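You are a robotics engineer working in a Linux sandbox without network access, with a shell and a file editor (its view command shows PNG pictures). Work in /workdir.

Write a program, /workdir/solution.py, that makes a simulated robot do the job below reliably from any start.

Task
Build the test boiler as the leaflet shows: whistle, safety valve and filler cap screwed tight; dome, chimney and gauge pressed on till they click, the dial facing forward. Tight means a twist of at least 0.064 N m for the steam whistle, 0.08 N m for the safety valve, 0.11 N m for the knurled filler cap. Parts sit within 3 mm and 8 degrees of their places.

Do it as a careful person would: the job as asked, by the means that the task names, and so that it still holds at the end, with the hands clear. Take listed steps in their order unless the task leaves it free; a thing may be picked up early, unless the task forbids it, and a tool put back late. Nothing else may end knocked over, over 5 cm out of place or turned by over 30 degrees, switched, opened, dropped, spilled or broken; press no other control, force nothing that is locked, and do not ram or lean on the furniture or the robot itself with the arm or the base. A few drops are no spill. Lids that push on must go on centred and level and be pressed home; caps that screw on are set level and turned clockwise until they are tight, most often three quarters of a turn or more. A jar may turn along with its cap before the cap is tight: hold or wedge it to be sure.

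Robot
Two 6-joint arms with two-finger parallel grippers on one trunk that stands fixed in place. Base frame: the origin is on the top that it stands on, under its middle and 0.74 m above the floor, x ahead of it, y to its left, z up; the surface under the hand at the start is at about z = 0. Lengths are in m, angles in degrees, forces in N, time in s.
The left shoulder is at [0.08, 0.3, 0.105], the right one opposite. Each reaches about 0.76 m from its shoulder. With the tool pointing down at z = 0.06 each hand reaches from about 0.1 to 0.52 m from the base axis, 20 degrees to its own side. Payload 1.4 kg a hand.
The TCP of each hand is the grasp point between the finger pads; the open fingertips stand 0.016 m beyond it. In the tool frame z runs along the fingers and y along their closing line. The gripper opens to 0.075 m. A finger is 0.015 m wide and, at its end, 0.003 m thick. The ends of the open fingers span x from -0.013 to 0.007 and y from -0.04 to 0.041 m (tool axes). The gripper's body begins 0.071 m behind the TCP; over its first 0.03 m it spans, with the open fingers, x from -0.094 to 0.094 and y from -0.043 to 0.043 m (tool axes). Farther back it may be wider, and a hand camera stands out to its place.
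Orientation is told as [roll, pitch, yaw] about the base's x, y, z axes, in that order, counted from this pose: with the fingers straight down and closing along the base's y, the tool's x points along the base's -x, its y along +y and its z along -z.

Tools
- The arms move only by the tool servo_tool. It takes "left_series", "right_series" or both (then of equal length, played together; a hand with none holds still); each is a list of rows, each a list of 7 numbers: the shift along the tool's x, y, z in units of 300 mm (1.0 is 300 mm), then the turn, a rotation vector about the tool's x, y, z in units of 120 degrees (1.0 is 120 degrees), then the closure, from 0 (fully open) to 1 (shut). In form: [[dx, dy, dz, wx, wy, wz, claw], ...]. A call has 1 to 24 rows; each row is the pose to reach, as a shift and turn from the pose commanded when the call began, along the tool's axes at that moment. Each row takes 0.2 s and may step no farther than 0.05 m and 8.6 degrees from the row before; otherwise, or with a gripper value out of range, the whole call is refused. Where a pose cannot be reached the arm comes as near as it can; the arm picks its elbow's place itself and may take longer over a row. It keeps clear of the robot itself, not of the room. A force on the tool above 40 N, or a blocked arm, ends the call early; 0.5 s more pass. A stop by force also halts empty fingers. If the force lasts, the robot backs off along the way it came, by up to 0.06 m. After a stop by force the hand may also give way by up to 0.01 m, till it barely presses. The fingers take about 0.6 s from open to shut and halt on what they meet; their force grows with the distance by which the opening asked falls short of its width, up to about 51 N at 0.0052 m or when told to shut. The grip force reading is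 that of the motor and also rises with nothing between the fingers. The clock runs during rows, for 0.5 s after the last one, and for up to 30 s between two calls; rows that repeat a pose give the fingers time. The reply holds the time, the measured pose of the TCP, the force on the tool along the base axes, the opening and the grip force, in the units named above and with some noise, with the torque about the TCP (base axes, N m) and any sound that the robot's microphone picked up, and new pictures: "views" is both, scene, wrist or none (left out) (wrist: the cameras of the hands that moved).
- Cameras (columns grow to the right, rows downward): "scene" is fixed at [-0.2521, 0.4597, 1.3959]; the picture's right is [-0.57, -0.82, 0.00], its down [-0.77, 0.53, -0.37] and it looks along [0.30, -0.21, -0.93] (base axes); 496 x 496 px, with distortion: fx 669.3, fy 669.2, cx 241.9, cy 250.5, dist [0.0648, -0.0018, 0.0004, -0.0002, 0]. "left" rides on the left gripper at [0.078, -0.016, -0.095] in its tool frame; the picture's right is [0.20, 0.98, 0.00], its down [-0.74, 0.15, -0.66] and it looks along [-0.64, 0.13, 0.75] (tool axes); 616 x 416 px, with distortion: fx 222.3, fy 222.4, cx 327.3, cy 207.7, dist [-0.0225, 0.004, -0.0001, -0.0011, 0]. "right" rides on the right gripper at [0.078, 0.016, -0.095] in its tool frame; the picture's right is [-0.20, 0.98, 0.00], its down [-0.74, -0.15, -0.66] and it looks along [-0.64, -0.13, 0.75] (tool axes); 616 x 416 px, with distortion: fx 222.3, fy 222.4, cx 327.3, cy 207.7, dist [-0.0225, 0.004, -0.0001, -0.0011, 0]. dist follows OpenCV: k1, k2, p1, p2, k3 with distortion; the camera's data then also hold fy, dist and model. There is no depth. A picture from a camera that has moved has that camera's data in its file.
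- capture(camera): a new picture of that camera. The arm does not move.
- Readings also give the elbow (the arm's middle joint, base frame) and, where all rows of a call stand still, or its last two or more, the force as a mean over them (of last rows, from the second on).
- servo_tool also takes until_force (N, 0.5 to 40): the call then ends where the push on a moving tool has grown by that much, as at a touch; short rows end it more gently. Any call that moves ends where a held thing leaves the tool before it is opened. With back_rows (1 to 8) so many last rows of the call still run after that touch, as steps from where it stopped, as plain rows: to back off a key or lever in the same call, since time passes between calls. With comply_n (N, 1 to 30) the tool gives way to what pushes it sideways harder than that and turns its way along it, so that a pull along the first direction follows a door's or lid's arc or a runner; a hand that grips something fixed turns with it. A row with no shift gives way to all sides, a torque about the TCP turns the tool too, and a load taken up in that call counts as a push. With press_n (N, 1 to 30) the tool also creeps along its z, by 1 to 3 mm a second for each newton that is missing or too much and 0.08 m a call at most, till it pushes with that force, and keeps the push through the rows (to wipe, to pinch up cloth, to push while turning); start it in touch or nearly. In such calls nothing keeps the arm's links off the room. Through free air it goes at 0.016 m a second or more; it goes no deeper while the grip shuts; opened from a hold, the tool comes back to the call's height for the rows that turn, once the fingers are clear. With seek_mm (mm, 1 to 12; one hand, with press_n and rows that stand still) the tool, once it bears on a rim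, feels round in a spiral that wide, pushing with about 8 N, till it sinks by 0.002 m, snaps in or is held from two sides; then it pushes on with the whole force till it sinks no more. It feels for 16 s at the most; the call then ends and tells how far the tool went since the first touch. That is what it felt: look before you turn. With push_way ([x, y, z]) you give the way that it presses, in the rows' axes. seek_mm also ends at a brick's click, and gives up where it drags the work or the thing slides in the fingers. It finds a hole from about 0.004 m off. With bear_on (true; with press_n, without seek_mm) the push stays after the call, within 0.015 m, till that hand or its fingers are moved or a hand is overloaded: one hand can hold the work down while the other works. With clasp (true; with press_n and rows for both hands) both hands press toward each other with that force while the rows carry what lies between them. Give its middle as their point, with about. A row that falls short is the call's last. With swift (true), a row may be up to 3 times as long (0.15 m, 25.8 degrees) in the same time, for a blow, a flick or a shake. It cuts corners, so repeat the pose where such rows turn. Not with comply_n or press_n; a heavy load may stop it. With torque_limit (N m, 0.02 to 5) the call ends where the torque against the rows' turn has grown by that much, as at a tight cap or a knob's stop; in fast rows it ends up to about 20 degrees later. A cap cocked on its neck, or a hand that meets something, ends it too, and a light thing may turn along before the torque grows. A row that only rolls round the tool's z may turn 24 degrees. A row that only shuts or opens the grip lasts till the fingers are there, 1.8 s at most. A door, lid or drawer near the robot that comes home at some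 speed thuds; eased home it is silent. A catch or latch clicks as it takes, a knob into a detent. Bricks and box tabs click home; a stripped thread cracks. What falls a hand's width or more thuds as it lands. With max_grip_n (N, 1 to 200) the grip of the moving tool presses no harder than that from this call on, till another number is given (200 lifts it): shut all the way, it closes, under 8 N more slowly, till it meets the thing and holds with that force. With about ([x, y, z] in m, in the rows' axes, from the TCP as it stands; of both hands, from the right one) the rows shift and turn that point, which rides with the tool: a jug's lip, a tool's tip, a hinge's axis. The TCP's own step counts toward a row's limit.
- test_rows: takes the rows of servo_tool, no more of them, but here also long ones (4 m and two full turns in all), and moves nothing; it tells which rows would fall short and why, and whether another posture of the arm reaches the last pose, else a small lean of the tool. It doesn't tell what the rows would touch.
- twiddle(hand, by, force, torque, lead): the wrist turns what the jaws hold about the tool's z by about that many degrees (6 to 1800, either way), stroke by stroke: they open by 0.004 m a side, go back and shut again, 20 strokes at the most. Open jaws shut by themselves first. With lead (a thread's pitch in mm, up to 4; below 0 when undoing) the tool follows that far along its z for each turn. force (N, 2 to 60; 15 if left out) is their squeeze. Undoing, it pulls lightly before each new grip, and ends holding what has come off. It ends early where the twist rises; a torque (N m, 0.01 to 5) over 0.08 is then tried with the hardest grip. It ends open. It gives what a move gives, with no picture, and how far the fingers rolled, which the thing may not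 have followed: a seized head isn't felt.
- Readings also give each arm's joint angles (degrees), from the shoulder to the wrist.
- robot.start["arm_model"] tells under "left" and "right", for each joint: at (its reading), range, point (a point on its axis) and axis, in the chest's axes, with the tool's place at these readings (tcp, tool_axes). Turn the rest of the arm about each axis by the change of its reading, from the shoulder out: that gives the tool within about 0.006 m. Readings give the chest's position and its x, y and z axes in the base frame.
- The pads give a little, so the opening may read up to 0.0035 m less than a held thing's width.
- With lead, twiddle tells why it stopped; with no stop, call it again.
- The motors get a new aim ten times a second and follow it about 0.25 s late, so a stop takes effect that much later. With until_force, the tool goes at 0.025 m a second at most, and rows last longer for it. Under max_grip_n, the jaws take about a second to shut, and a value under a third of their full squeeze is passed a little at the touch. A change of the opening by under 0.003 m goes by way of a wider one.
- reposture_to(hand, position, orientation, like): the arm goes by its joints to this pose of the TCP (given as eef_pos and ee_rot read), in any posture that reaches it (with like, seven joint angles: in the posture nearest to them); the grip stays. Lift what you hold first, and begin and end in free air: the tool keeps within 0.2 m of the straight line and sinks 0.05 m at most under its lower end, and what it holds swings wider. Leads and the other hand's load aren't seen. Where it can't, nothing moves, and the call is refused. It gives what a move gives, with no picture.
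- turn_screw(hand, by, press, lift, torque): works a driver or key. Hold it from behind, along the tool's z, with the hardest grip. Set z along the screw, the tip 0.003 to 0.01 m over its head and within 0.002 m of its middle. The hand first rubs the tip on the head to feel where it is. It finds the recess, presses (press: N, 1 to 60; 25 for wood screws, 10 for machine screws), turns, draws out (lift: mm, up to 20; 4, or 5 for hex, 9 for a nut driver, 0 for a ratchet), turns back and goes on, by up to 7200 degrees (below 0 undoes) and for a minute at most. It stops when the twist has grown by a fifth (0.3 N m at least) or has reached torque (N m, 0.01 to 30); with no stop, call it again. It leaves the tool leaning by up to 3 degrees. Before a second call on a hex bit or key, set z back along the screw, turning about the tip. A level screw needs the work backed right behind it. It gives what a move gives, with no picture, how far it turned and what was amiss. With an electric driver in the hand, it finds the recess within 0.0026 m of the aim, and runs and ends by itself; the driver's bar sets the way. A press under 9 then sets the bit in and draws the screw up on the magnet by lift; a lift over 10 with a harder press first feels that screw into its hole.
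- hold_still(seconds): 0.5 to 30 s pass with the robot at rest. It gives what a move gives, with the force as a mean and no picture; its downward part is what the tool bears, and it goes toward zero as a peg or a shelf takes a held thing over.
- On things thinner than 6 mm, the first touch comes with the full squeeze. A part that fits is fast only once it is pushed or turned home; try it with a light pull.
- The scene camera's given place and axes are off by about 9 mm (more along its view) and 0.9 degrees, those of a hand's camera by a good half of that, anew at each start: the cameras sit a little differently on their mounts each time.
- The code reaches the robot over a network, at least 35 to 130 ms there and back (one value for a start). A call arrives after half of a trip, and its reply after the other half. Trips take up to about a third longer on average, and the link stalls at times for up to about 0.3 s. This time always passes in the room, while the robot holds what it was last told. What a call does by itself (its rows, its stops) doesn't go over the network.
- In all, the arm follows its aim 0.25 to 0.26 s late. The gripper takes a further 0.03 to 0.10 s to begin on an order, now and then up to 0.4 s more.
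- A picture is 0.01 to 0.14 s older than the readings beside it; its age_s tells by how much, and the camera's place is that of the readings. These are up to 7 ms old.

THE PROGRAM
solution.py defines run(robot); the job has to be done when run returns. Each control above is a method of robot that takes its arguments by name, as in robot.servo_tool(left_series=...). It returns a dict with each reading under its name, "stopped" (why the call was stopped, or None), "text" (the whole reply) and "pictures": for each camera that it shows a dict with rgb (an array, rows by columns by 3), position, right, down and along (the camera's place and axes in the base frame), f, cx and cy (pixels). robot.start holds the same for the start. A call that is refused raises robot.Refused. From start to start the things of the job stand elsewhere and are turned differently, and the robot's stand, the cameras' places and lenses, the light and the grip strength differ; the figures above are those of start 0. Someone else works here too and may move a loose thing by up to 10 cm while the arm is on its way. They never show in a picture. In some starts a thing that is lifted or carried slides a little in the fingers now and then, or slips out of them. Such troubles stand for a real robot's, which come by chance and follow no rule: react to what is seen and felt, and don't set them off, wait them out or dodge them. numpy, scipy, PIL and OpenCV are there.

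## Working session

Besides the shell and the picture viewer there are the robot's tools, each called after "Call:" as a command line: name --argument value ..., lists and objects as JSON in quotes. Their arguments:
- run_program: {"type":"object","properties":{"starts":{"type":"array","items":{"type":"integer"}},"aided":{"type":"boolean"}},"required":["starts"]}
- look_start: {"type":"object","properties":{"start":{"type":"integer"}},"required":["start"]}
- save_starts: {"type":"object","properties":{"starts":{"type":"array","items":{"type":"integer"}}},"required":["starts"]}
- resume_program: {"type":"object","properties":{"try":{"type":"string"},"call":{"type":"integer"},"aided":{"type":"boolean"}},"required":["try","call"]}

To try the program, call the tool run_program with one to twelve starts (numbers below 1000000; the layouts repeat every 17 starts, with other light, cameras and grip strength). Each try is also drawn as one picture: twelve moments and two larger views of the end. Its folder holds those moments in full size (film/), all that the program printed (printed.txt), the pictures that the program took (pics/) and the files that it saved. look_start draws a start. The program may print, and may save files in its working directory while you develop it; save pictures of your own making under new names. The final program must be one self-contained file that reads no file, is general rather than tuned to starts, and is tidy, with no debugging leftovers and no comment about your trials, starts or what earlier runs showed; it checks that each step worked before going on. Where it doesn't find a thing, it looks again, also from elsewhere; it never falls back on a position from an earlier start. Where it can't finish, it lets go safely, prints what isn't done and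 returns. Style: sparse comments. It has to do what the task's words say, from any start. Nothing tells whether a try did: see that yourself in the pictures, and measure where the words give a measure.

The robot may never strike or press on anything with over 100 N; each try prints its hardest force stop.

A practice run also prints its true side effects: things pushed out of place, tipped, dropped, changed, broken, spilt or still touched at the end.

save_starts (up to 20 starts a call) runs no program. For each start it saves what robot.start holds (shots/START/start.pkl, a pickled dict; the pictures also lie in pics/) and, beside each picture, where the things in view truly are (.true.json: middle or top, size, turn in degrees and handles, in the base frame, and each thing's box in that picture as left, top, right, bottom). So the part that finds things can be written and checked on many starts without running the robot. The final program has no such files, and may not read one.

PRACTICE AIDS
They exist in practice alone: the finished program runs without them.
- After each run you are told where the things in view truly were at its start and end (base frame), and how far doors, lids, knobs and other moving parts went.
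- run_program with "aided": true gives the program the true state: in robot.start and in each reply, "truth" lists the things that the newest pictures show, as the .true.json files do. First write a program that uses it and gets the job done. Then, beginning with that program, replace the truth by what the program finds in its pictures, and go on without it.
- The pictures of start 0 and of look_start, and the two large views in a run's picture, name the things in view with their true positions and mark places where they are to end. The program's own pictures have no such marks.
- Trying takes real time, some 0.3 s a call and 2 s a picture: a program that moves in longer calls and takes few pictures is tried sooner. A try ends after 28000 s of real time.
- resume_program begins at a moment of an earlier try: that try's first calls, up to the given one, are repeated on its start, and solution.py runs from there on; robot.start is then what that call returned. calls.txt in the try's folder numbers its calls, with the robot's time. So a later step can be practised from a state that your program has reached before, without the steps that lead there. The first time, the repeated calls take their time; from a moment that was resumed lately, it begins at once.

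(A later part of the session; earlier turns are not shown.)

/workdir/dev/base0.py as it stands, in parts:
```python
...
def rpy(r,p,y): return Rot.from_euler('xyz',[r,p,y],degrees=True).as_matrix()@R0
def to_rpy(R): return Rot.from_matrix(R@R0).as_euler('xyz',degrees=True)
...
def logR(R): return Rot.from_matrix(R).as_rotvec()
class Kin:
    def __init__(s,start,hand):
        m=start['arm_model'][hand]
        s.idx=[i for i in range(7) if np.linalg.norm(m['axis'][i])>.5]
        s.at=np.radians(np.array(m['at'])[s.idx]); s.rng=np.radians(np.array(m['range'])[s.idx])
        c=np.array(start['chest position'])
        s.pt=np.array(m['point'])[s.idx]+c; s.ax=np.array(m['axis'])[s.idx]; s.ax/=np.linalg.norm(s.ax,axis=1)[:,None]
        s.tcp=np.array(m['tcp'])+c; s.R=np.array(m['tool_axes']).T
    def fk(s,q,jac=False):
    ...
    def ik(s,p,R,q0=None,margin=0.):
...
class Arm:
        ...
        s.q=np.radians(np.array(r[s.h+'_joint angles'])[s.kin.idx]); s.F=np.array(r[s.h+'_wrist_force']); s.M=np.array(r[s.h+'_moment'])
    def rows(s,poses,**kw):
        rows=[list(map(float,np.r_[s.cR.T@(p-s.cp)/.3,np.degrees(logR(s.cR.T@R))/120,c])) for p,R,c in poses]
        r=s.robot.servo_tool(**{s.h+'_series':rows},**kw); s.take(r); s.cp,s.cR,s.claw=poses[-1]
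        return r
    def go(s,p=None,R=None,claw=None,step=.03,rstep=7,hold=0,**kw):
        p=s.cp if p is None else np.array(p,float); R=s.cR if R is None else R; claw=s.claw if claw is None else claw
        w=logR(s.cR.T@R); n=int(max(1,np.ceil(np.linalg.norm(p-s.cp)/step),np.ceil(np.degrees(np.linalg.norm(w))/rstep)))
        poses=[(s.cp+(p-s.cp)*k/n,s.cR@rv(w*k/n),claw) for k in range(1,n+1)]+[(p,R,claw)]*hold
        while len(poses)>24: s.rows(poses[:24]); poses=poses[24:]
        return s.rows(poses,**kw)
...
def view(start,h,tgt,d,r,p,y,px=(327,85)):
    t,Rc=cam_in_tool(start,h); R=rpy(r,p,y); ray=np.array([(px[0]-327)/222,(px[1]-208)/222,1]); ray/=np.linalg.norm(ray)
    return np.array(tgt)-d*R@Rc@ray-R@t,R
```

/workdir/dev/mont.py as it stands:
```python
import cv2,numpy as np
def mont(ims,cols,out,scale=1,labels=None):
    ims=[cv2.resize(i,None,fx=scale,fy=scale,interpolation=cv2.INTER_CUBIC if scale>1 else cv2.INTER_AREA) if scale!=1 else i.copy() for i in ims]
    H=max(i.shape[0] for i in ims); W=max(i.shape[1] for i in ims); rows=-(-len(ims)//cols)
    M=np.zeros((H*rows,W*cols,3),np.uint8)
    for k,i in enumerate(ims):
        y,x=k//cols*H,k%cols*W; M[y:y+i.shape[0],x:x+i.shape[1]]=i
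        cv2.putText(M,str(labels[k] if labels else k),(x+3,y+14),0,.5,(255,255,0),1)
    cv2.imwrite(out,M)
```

View /workdir/v/a.png

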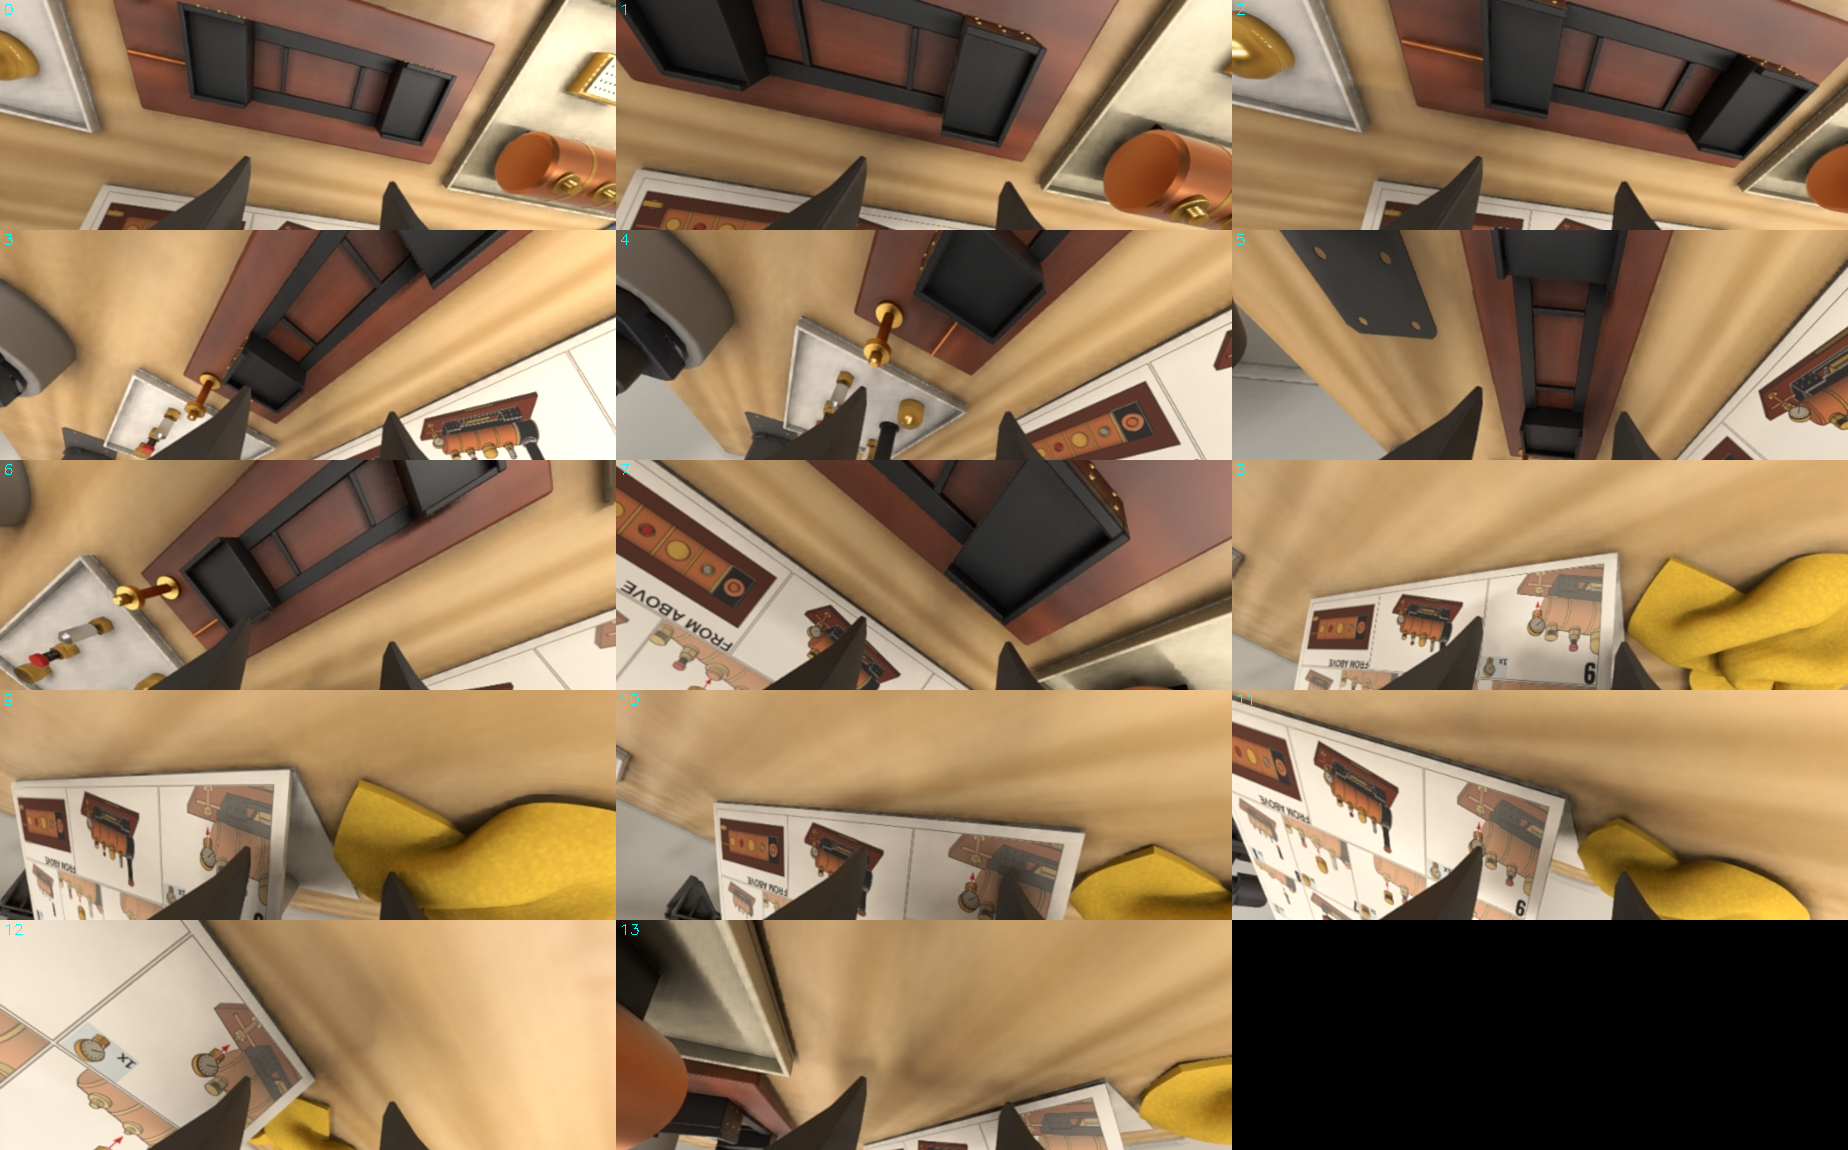

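View /workdir/v/b.png

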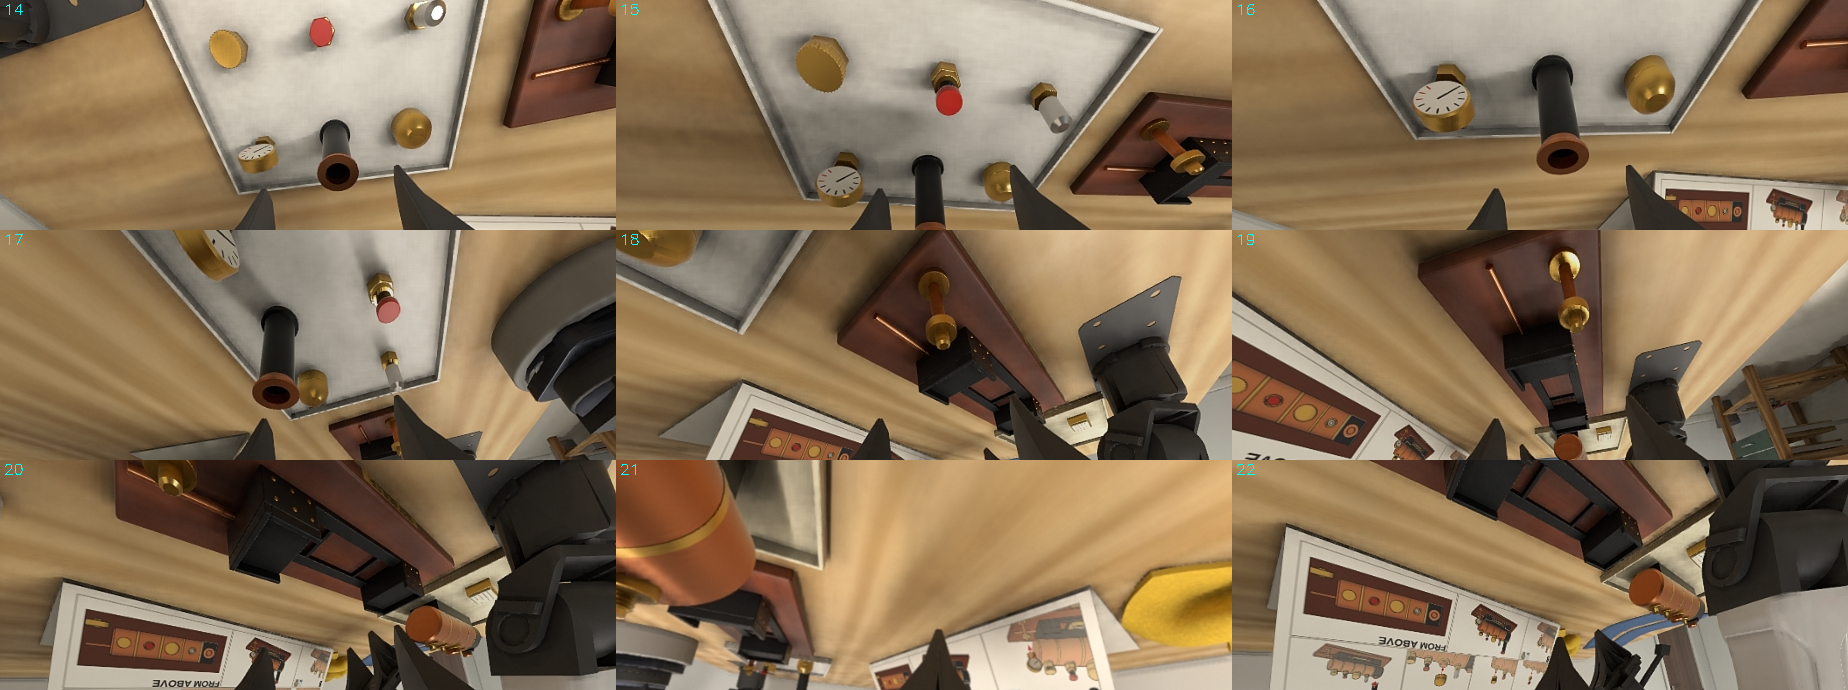

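```bash
cd /workdir; python3 - <<'E'
import sys; sys.path.insert(0,'dev')
from base0 import *
log=pickle.load(open('runs/005_start0/log.pkl','rb'))
for k,(h,cp,cR,r) in enumerate(log):
    p=np.array(r[h+'_eef_pos']); R=rpy(*r[h+'_ee_rot'])
    extra=[l for l in r['text'].split('\n') if not any(l.startswith(x) for x in ('left_','right_','time','chest'))]
    print(k,((p-cp)*1e3).round(1),np.degrees(logR(R@cR.T)).round(1),r[h+'_joint angles'],r[h+'_wrist_force'],r['stopped'],[e for e in extra if 'allow a turn' not in e])
E
```

```text
0 [-1.8  0.5  1.8] [-0.5  1.4 -0.4] [24.6, -9.1, 0.0, 113.7, 76.5, 89.0, 24.2] [2.2, 0.0, 1.0] None []
1 [-2.2 -4.3  3.2] [-0.9  0.8  0.3] [12.8, -21.8, 0.0, 130.6, 62.0, 91.3, 13.2] [1.2, -0.3, 2.4] None []
2 [-1.3 -0.5  6. ] [-0.7  0.2 -0.6] [40.0, -11.2, 0.0, 120.3, 62.8, 95.6, 39.1] [1.0, 0.6, 1.0] None []
3 [-1.3  3.1  2.9] [1.2 0.6 0.7] [38.5, -28.0, 0.0, 129.7, 60.7, 83.6, -19.7] [0.1, -2.9, 1.3] None []
4 [-0.9  1.   6.2] [-0.5  0.4 -0.6] [57.7, -18.4, 0.0, 125.8, 48.1, 84.1, -11.4] [0.8, 0.6, 2.4] None []
5 [-0.4  2.2  2.9] [ 1.3 -0.   0.6] [39.0, -25.7, 0.0, 132.2, 66.8, 78.0, -59.6] [0.5, -1.4, 0.8] None []
6 [-21.  -22.6   7.6] [-15.8 -13.5 -41.6] [31.7, 5.9, 0.0, 109.9, 73.1, 82.2, -13.1] [0.8, 0.7, 1.5] None []
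7 [ 47.7   1.5 -27.5] [-15.4 -13.2 -42.1] [-11.8, -35.9, 0.0, 144.7, 47.7, 73.7, 12.8] [0.2, 1.2, 1.0] None []
8 [181.4 -86.5 -41.3] [-14.8 -14.7 -40.8] [-20.8, 30.1, 0.0, 71.1, 77.5, 69.6, -61.8] [-0.1, 0.5, 1.9] None []
9 [ 219.8 -104.1  -54.5] [-13.9 -12.6 -41.7] [-29.9, 37.3, 0.0, 72.8, 65.5, 52.9, -69.0] [0.5, 1.1, 1.0] None []
10 [153.8 -79.1 -46.2] [-15.3 -12.2 -41.6] [-24.9, 16.2, 0.0, 102.2, 54.6, 52.8, -62.7] [1.4, 2.4, 1.3] None []
11 [208.2 -69.5 -58.1] [-13.3 -12.7 -41.5] [-39.0, 22.8, 0.0, 98.4, 47.8, 40.3, -62.3] [-0.9, 2.3, 0.9] None []
12 [181.  -53.6 -63.2] [-16.  -12.9 -41.7] [-32.2, 4.6, 0.0, 117.0, 31.7, 70.7, 5.6] [0.6, 2.3, 0.6] None []
13 [191.1  -7.1 -58.9] [-21.  -14.5  -0.9] [-35.0, 8.0, 0.0, 117.5, 59.3, 55.2, -113.2] [-0.5, 0.7, 1.2] None []
14 [-3.  -1.  -0.3] [-0.5  1.8  0.6] [45.5, 3.4, 0.0, 104.8, 73.4, 89.1, 44.9] [2.2, 1.7, 0.7] None []
15 [-3.3 -0.6  2.8] [-0.1  1.  -0.8] [61.2, -8.5, 0.0, 122.7, 55.2, 99.1, 41.2] [0.4, 1.1, 1.3] None []
16 [-5.6 -0.5 -0.5] [-0.8  1.6  0.4] [54.3, -9.9, 0.0, 120.2, 52.8, 106.3, 41.4] [0.8, 1.7, 0.9] None []
17 [ 1.6 -4.2  3.9] [-1.1 -0.5 -1.2] [59.3, -11.6, 0.0, 119.2, 54.3, 84.4, -18.7] [0.6, 0.5, 1.4] None []
18 [-1.6 -4.   7.3] [0.  0.5 1. ] [74.9, 13.6, 0.0, 97.1, 40.2, 96.5, 12.3] [1.2, -0.4, 1.4] None []
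19 [-1.  -2.7 -7.9] [-2.2  0.3 -0.9] [71.2, 12.2, 0.0, 97.9, 38.4, 80.3, -15.0] [0.7, 3.4, 0.6] None []
20 [-0.3 -3.4  9.1] [0.  0.4 1.1] [81.0, 18.6, 0.0, 89.4, 36.1, 108.4, 24.0] [-0.3, 0.2, 1.1] None []
21 [178.8   7.2 -92.1] [-22.4 -12.7   0.3] [-38.8, 7.7, 0.0, 108.7, 73.0, 55.6, -116.9] [0.7, 0.6, -1.4] None []
22 [ 0.8 -0.9  2.4] [1.  0.1 0.8] [81.0, 18.7, 0.0, 77.9, 46.5, 108.7, 24.2] [-0.1, -4.5, -2.7] None []
```

```bash
cd /workdir; python3 - <<'E'
s=open('dev/base0.py').read()
s=s.replace("""    def rows(s,poses,**kw):
""","""    def rows(s,poses,**kw):
        q=s.q
        for p,R,c in poses:
            q,e=s.kin.ik(p,R,q)
            if e>1e-3: raise RuntimeError('unreachable %s %s'%(p,to_rpy(R)))
        s.qc=q
""").replace("""s.cp,s.cR,s.claw=poses[-1]
""","""s.cp,s.cR,s.claw=poses[-1]
        LOG.append(dict(h=s.h,cp=s.cp,cR=s.cR,qc=s.qc,r=r,tag=TAG[0]))
        if np.linalg.norm(s.p-s.cp)>.025 or np.linalg.norm(logR(s.R@s.cR.T))>.14: raise RuntimeError('lost '+r['text'])
""").replace("class Kin:","LOG=[];TAG=['']\nclass Kin:")
open('dev/base0.py','w').write(s)
E
cat > dev/e3.py <<'E'
VIEWS=[('left',[.207,.495,.07],.17,0,0,0),('left',[.207,.55,.07],.12,0,-20,0),('left',[.207,.45,.07],.12,0,-20,0),('left',[.207,.52,.05],.15,0,-35,10),('left',[.207,.47,.06],.15,0,-30,70),('left',[.207,.56,.05],.14,0,-45,20)]
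def run(robot):
  try:
    L=Arm(robot,'left')
    L.go([.27,.29,.15]); P=np.array([.185,.195,.11]); L.go(P,rpy(0,0,0))
    TAG[0]='hold'
    for k in range(3): L.go(hold=5)
    for ax in range(3):
        TAG[0]='ax%d'%ax
        for k in list(range(0,13,2))+list(range(10,-13,-2))+list(range(-10,1,2)):
            L.go(P+np.eye(3)[ax]*k*.001,views='wrist' if k in(0,12,-12) else 'none')
    TAG[0]='yaw'
    for k in [0,1,2,3,4,3,2,1,0,-1,-2,-3,-4,-2,0]: L.go(P,rpy(0,0,k))
    TAG[0]='dither'
    for rep in range(3):
        q0,_=L.kin.ik(P,rpy(0,0,0),L.q)
        L.go(P+[[.02,0,0],[0,.02,0],[0,0,.02]][rep],rpy(0,0,0))
        L.rows([(*L.kin.fk(q0+np.radians([1.5,1.5,1.5,3,3,3])*a*np.array([1,1,-1,1,1,1])),0) for a in [0,1,1,-.8,-.8,.6,.6,-.45,-.45,.3,.3,-.15,-.15,0]],views='wrist')
    TAG[0]='view'
    for h,t,d,r,p,y in VIEWS:
        a=L; P,R=view(robot.start,h,t,d,r,p,y)
        a.go([a.cp[0],a.cp[1],max(a.cp[2],.14)])
        a.go([P[0],P[1],max(P[2],.14)],R)
        a.go(P,R,hold=1,views='wrist')
  finally:
    pickle.dump(LOG,open('log.pkl','wb'))
E
cat dev/base0.py dev/e3.py > solution.py
```

```text
(no output)
```

Call:
run_program --starts '[0]' --aided true

```text
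start 0: the program ran to its end; ended at 113 s after 119 calls; force stops 0; side effects: none; picture: runs/006_start0/film.png
truly, at the start (base frame, m): ceramic burner middle [0.133, 0.445, 0.012], turned -90.0 degrees; copper boiler barrel middle [0.207, 0.495, 0.042], turned -90.0 degrees; steam whistle middle [0.141, -0.021, 0.024], turned -95.0 degrees; safety valve middle [0.136, -0.087, 0.02], turned -95.0 degrees; knurled filler cap middle [0.131, -0.153, 0.014], turned -95.0 degrees; brass steam dome middle [0.217, -0.027, 0.018], turned -95.0 degrees; black chimney middle [0.211, -0.093, 0.04], turned -95.0 degrees; pressure gauge middle [0.206, -0.159, 0.027], turned -95.0 degrees; boiler leaflet middle [0.427, 0.205, 0.133], turned -90.0 degrees; boiler firebox middle [0.185, 0.195, 0.03], turned -90.0 degrees; shallow cream tray middle [0.175, 0.495, 0.007], turned -90.0 degrees; shallow white tray middle [0.174, -0.09, 0.007], turned -95.0 degrees; yellow duster middle [0.562, 0.524, 0.019], its own corners [[0.654, 0.587, 0.015], [0.647, 0.48, 0.003], [0.454, 0.465, 0.005], [0.603, 0.625, 0.015]], 30% lying open; blue sock middle [0.4, 0.669, 0.003], its own corners (two of the hem, then the upper outer ends) [[0.219, 0.713, 0.006], [0.394, 0.585, 0.002], [0.594, 0.684, 0.003], [0.557, 0.75, 0.006]], the middle of its top edge [0.372, 0.681, 0.002], 100% lying open
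truly, at the end (base frame, m): ceramic burner middle [0.133, 0.445, 0.012], turned -90.0 degrees; copper boiler barrel middle [0.207, 0.495, 0.042], turned -90.0 degrees; steam whistle middle [0.141, -0.021, 0.024], turned -95.0 degrees; safety valve middle [0.136, -0.087, 0.02], turned -95.0 degrees; knurled filler cap middle [0.131, -0.153, 0.014], turned -95.0 degrees; brass steam dome middle [0.217, -0.027, 0.018], turned -95.0 degrees; black chimney middle [0.211, -0.093, 0.04], turned -95.0 degrees; pressure gauge middle [0.206, -0.159, 0.027], turned -95.0 degrees; shallow cream tray middle [0.175, 0.495, 0.007], turned -90.0 degrees; blue sock middle [0.4, 0.669, 0.003], its own corners (two of the hem, then the upper outer ends) [[0.219, 0.713, 0.006], [0.394, 0.585, 0.002], [0.594, 0.684, 0.003], [0.557, 0.75, 0.006]], the middle of its top edge [0.372, 0.681, 0.002], 100% lying open; blue sock middle [0.4, 0.786, 0.003], its own corners (two of the hem, then the upper outer ends) [[0.219, 0.83, 0.006], [0.394, 0.702, 0.002], [0.594, 0.801, 0.003], [0.557, 0.867, 0.006]], the middle of its top edge [0.372, 0.798, 0.002], 100% lying open; shallow white tray middle [0.174, -0.09, 0.007], turned -95.0 degrees; yellow duster middle [0.562, 0.524, 0.019], its own corners [[0.654, 0.587, 0.015], [0.647, 0.48, 0.003], [0.454, 0.465, 0.005], [0.603, 0.625, 0.015]], 30% lying open; boiler firebox middle [0.185, 0.195, 0.03], turned -90.0 degrees; boiler leaflet middle [0.427, 0.205, 0.133], turned -90.0 degrees
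```

```bash
cd /workdir; python3 - <<'E'
import sys; sys.path.insert(0,'dev')
from base0 import *
import matplotlib
E
cat > dev/plot.py <<'E'
import cv2,numpy as np
def plot(series,W=600,H=260,title='',x=None,dots=False):
    im=np.full((H,W,3),255,np.uint8); cols=[(255,0,0),(0,0,255),(0,150,0),(0,140,255),(200,0,200),(0,0,0),(200,200,0)]
    ys=np.concatenate([np.asarray(s,float) for s in series]); lo,hi=np.nanmin(ys),np.nanmax(ys); hi+=1e-9
    xs=[np.arange(len(s)) if x is None else np.asarray(x) for s in series]; xl=min(a.min() for a in xs); xh=max(a.max() for a in xs)+1e-9
    for k in range(5):
        yy=int(H-20-(H-40)*k/4); cv2.line(im,(45,yy),(W,yy),(220,220,220)); cv2.putText(im,'%.3g'%(lo+(hi-lo)*k/4),(0,yy+4),0,.38,(0,0,0))
        cv2.putText(im,'%.3g'%(xl+(xh-xl)*k/4),(int(40+(W-75)*k/4),H-4),0,.38,(0,0,0))
    for s,xx,c in zip(series,xs,cols*3):
        P=np.c_[45+(xx-xl)/(xh-xl)*(W-55),H-20-(np.asarray(s)-lo)/(hi-lo)*(H-40)].astype(int)
        if not dots: cv2.polylines(im,[P],False,c,1,cv2.LINE_AA)
        for p in P: cv2.circle(im,tuple(map(int,p)),1+dots,c,-1)
    cv2.putText(im,title,(60,13),0,.45,(0,0,0)); return im
E
python3 - <<'E'
import sys; sys.path.insert(0,'dev')
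from base0 import *; from plot import *
log=pickle.load(open('runs/006_start0/log.pkl','rb'))
idx=[0,1,3,4,5,6]
Q=np.array([l['r']['left_joint angles'] for l in log])[:,idx]; C=np.degrees([l['qc'] for l in log])
n=[i for i,l in enumerate(log) if l['tag']=='dither'][-1]+1
ims=[plot([C[1:n,j],Q[1:n,j]],title='j%d'%j) for j in range(6)]
P=np.array([l['r']['left_eef_pos'] for l in log]); CP=np.array([l['cp'] for l in log])
ims+=[plot([CP[1:n,j]*1e3,P[1:n,j]*1e3],title='xyz'[j]) for j in range(3)]
cv2.imwrite('v/a.png',np.vstack([np.hstack(ims[k:k+3]) for k in (0,3,6)]))
print((Q-C)[n-6:].round(1))
E
```

```text
[[ 0.6 -0.6  1.1 -0.  -0.8  1.1]
 [-0.1  0.3 -0.   0.1  0.1  0. ]
 [ 0.6  0.7 -0.9 -0.4  0.1  1.8]
 [-0.1 -0.1 -0.  -0.  -0.  -0.2]
 [-0.2 -0.1  1.  -1.6 -0.  -0.2]
 [ 0.   0.1 -0.   0.1  0.1  0.1]
 [ 0.1  0.2  1.1 -2.2 -0.   0.1]
 [ 0.6 -1.2  1.5 -0.2  0.6  1.8]
 [ 0.6 -1.2  1.5 -0.2  0.6  1.2]
 [ 0.5 -1.2  1.5 -0.2  0.6  1.2]
 [ 0.4  1.3 -0.9  1.6  2.5  1.8]
 [ 0.3  1.  -1.1  1.1  1.1  0.8]
 [ 0.3  1.   1.3 -1.4  1.1  0.9]
 [-0.7  0.9 -1.   1.3 -1.2 -2. ]
 [-0.6  0.8 -1.1  1.4 -0.8 -1. ]
 [-0.5  0.8  1.1 -1.8 -0.8 -0.9]
 [ 0.3  0.3 -1.1  1.8  2.3  1.2]
 [ 0.2  0.3 -0.8  1.2  0.9  0.7]
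 [ 0.2  0.3  1.5 -1.8  0.9  0.7]
 [-0.6  0.6 -0.2 -1.5 -2.1 -2.6]
 [-0.6  0.7 -1.   1.2 -1.1 -1.1]
 [-0.6  0.6  1.3 -1.1 -1.1 -1. ]
 [ 0.4 -0.6  1.3 -0.3  2.2  2.5]
 [ 0.4 -0.4 -1.3  1.7  0.9  0.6]]Traceback (most recent call last):
  File "<stdin>", line 3, in <module>
ModuleNotFoundError: No module named 'matplotlib'
```

View /workdir/v/a.png

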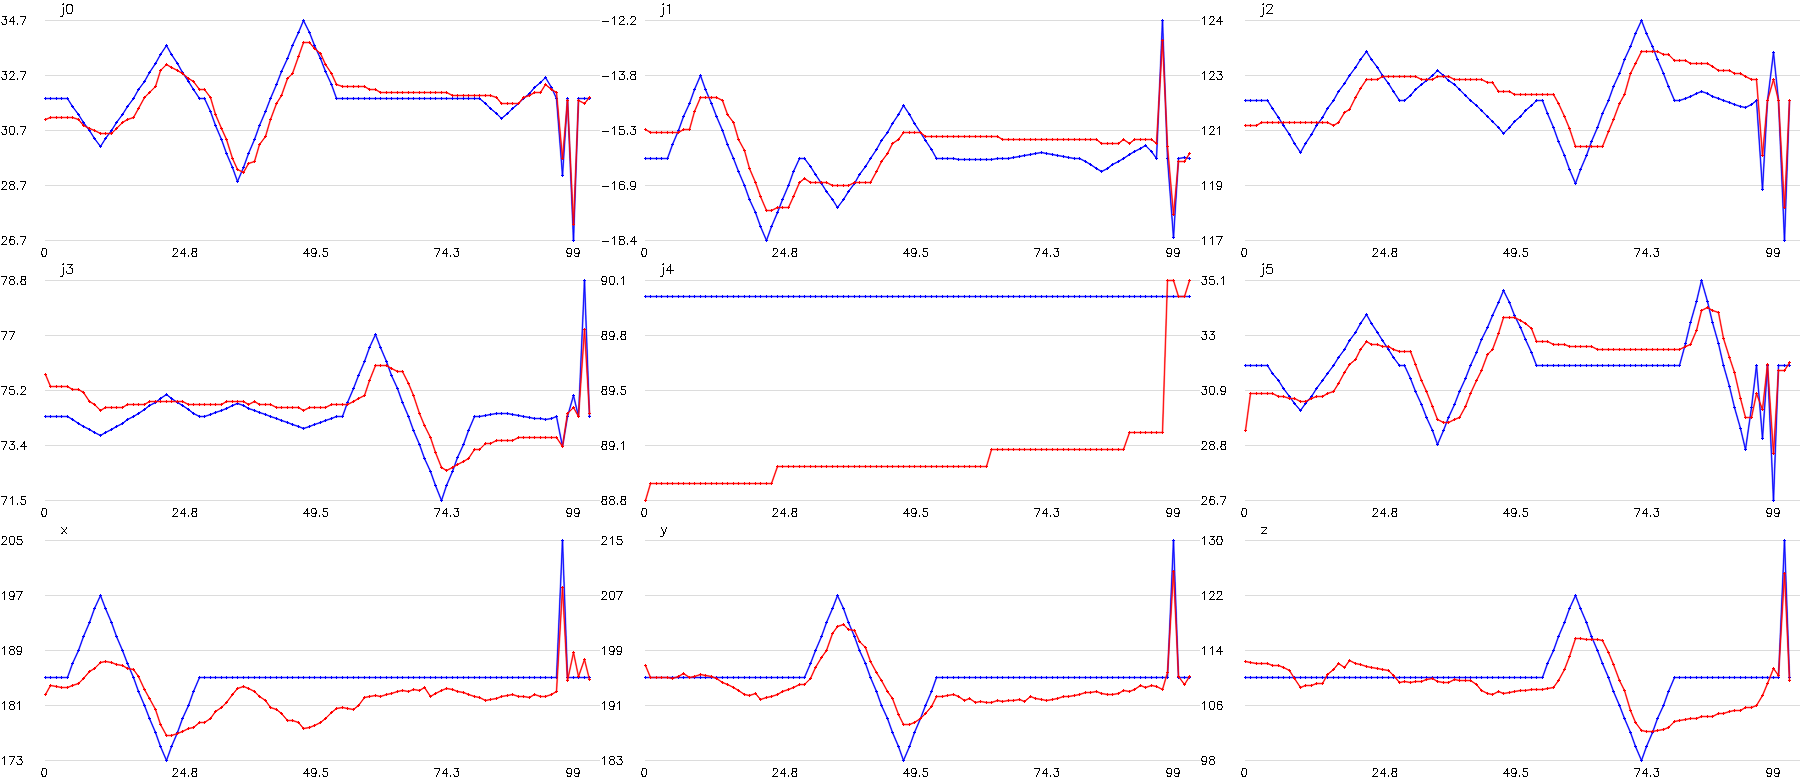

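```bash
cd /workdir
python3 - <<'E'
import sys; sys.path.insert(0,'dev')
from mont import *; import pickle
log=pickle.load(open('runs/006_start0/log.pkl','rb'))
ims=[l['r']['pictures']['left']['rgb'][:200,:,::-1] for l in log if l['tag']=='view' and l['r']['pictures']]
mont(ims,2,'v/a.png',1.55)
print([i for i,l in enumerate(log) if l['r']['pictures']])
print(log[-1]['r']['truth'][:2])
E
```

```text
[5, 11, 17, 23, 29, 30, 36, 42, 48, 54, 55, 61, 67, 73, 79, 96, 98, 100, 103, 106, 109, 112, 115, 118]
[{'name': 'ceramic burner', 'centre': [0.133, 0.445, 0.012], 'size': [0.054, 0.03, 0.016], 'yaw': -90.0, 'tilt': 0, 'foot_top_z': [0.004, 0.02]}, {'name': 'copper boiler barrel', 'centre': [0.207, 0.495, 0.042], 'size': [0.21, 0.057, 0.076], 'yaw': -90.0, 'tilt': 0, 'foot_top_z': [0.004, 0.08]}]
```

View /workdir/v/a.png

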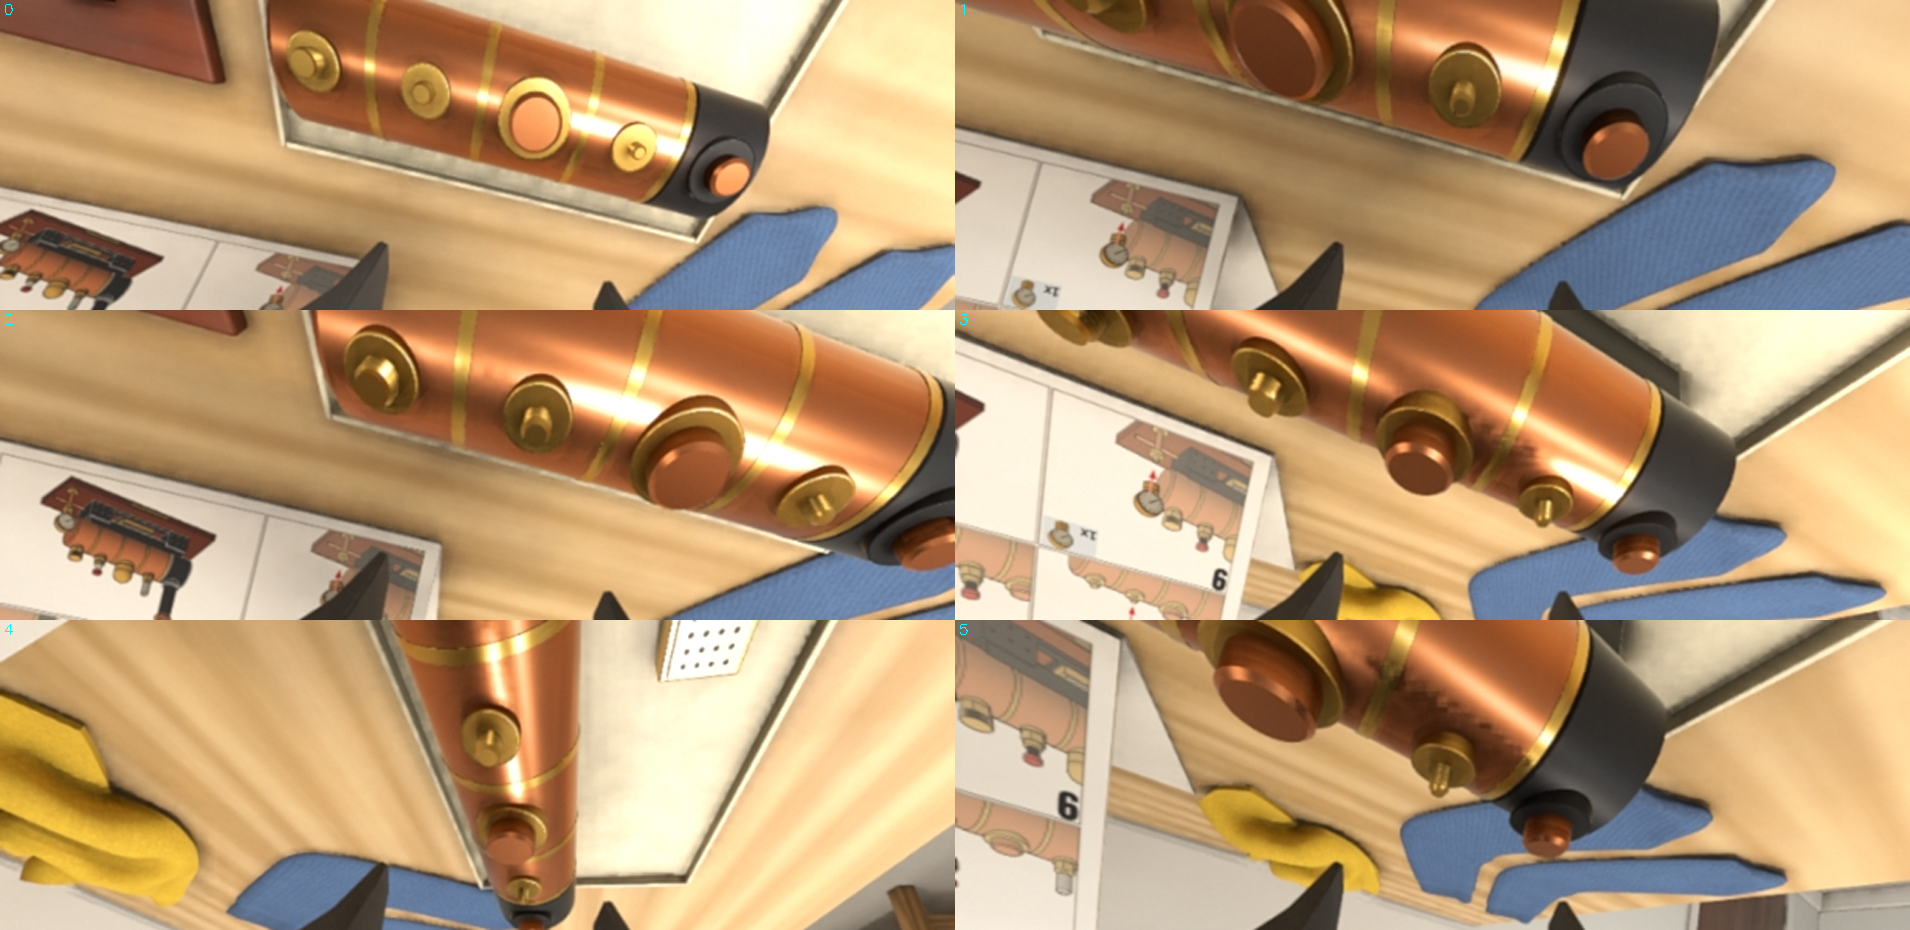

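```bash
cd /workdir; cat >> dev/mont.py <<'E'
def zoom(rgb,x0,x1,y0,y1,s=3,gamma=1.,grid=20):
    im=(255*(rgb[y0:y1,x0:x1,::-1]/255.)**gamma).astype(np.uint8)
    im=cv2.resize(im,None,fx=s,fy=s,interpolation=cv2.INTER_CUBIC)
    if grid:
      for x in range(-(-x0//grid)*grid,x1,grid):
        cv2.putText(im,str(x),(int((x-x0+.5)*s)-10,im.shape[0]-3),0,.35,(0,255,255))
        for y in range(-(-y0//grid)*grid,y1,grid): cv2.circle(im,(int((x-x0+.5)*s),int((y-y0+.5)*s)),1,(0,255,0),-1)
      for y in range(-(-y0//grid)*grid,y1,grid): cv2.putText(im,str(y),(0,int((y-y0+.5)*s)+4),0,.35,(0,255,255))
    return im
E
python3 - <<'E'
import sys; sys.path.insert(0,'dev')
from mont import *; import pickle
log=pickle.load(open('runs/005_start0/log.pkl','rb'))
g=lambda k: log[k][3]['pictures'][log[k][0]]['rgb']
mont([zoom(g(0),100,520,0,180,3.6,.6),zoom(g(20),100,520,0,180,3.6,.55)],1,'v/a.png')
E
```

```text
(no output)
```

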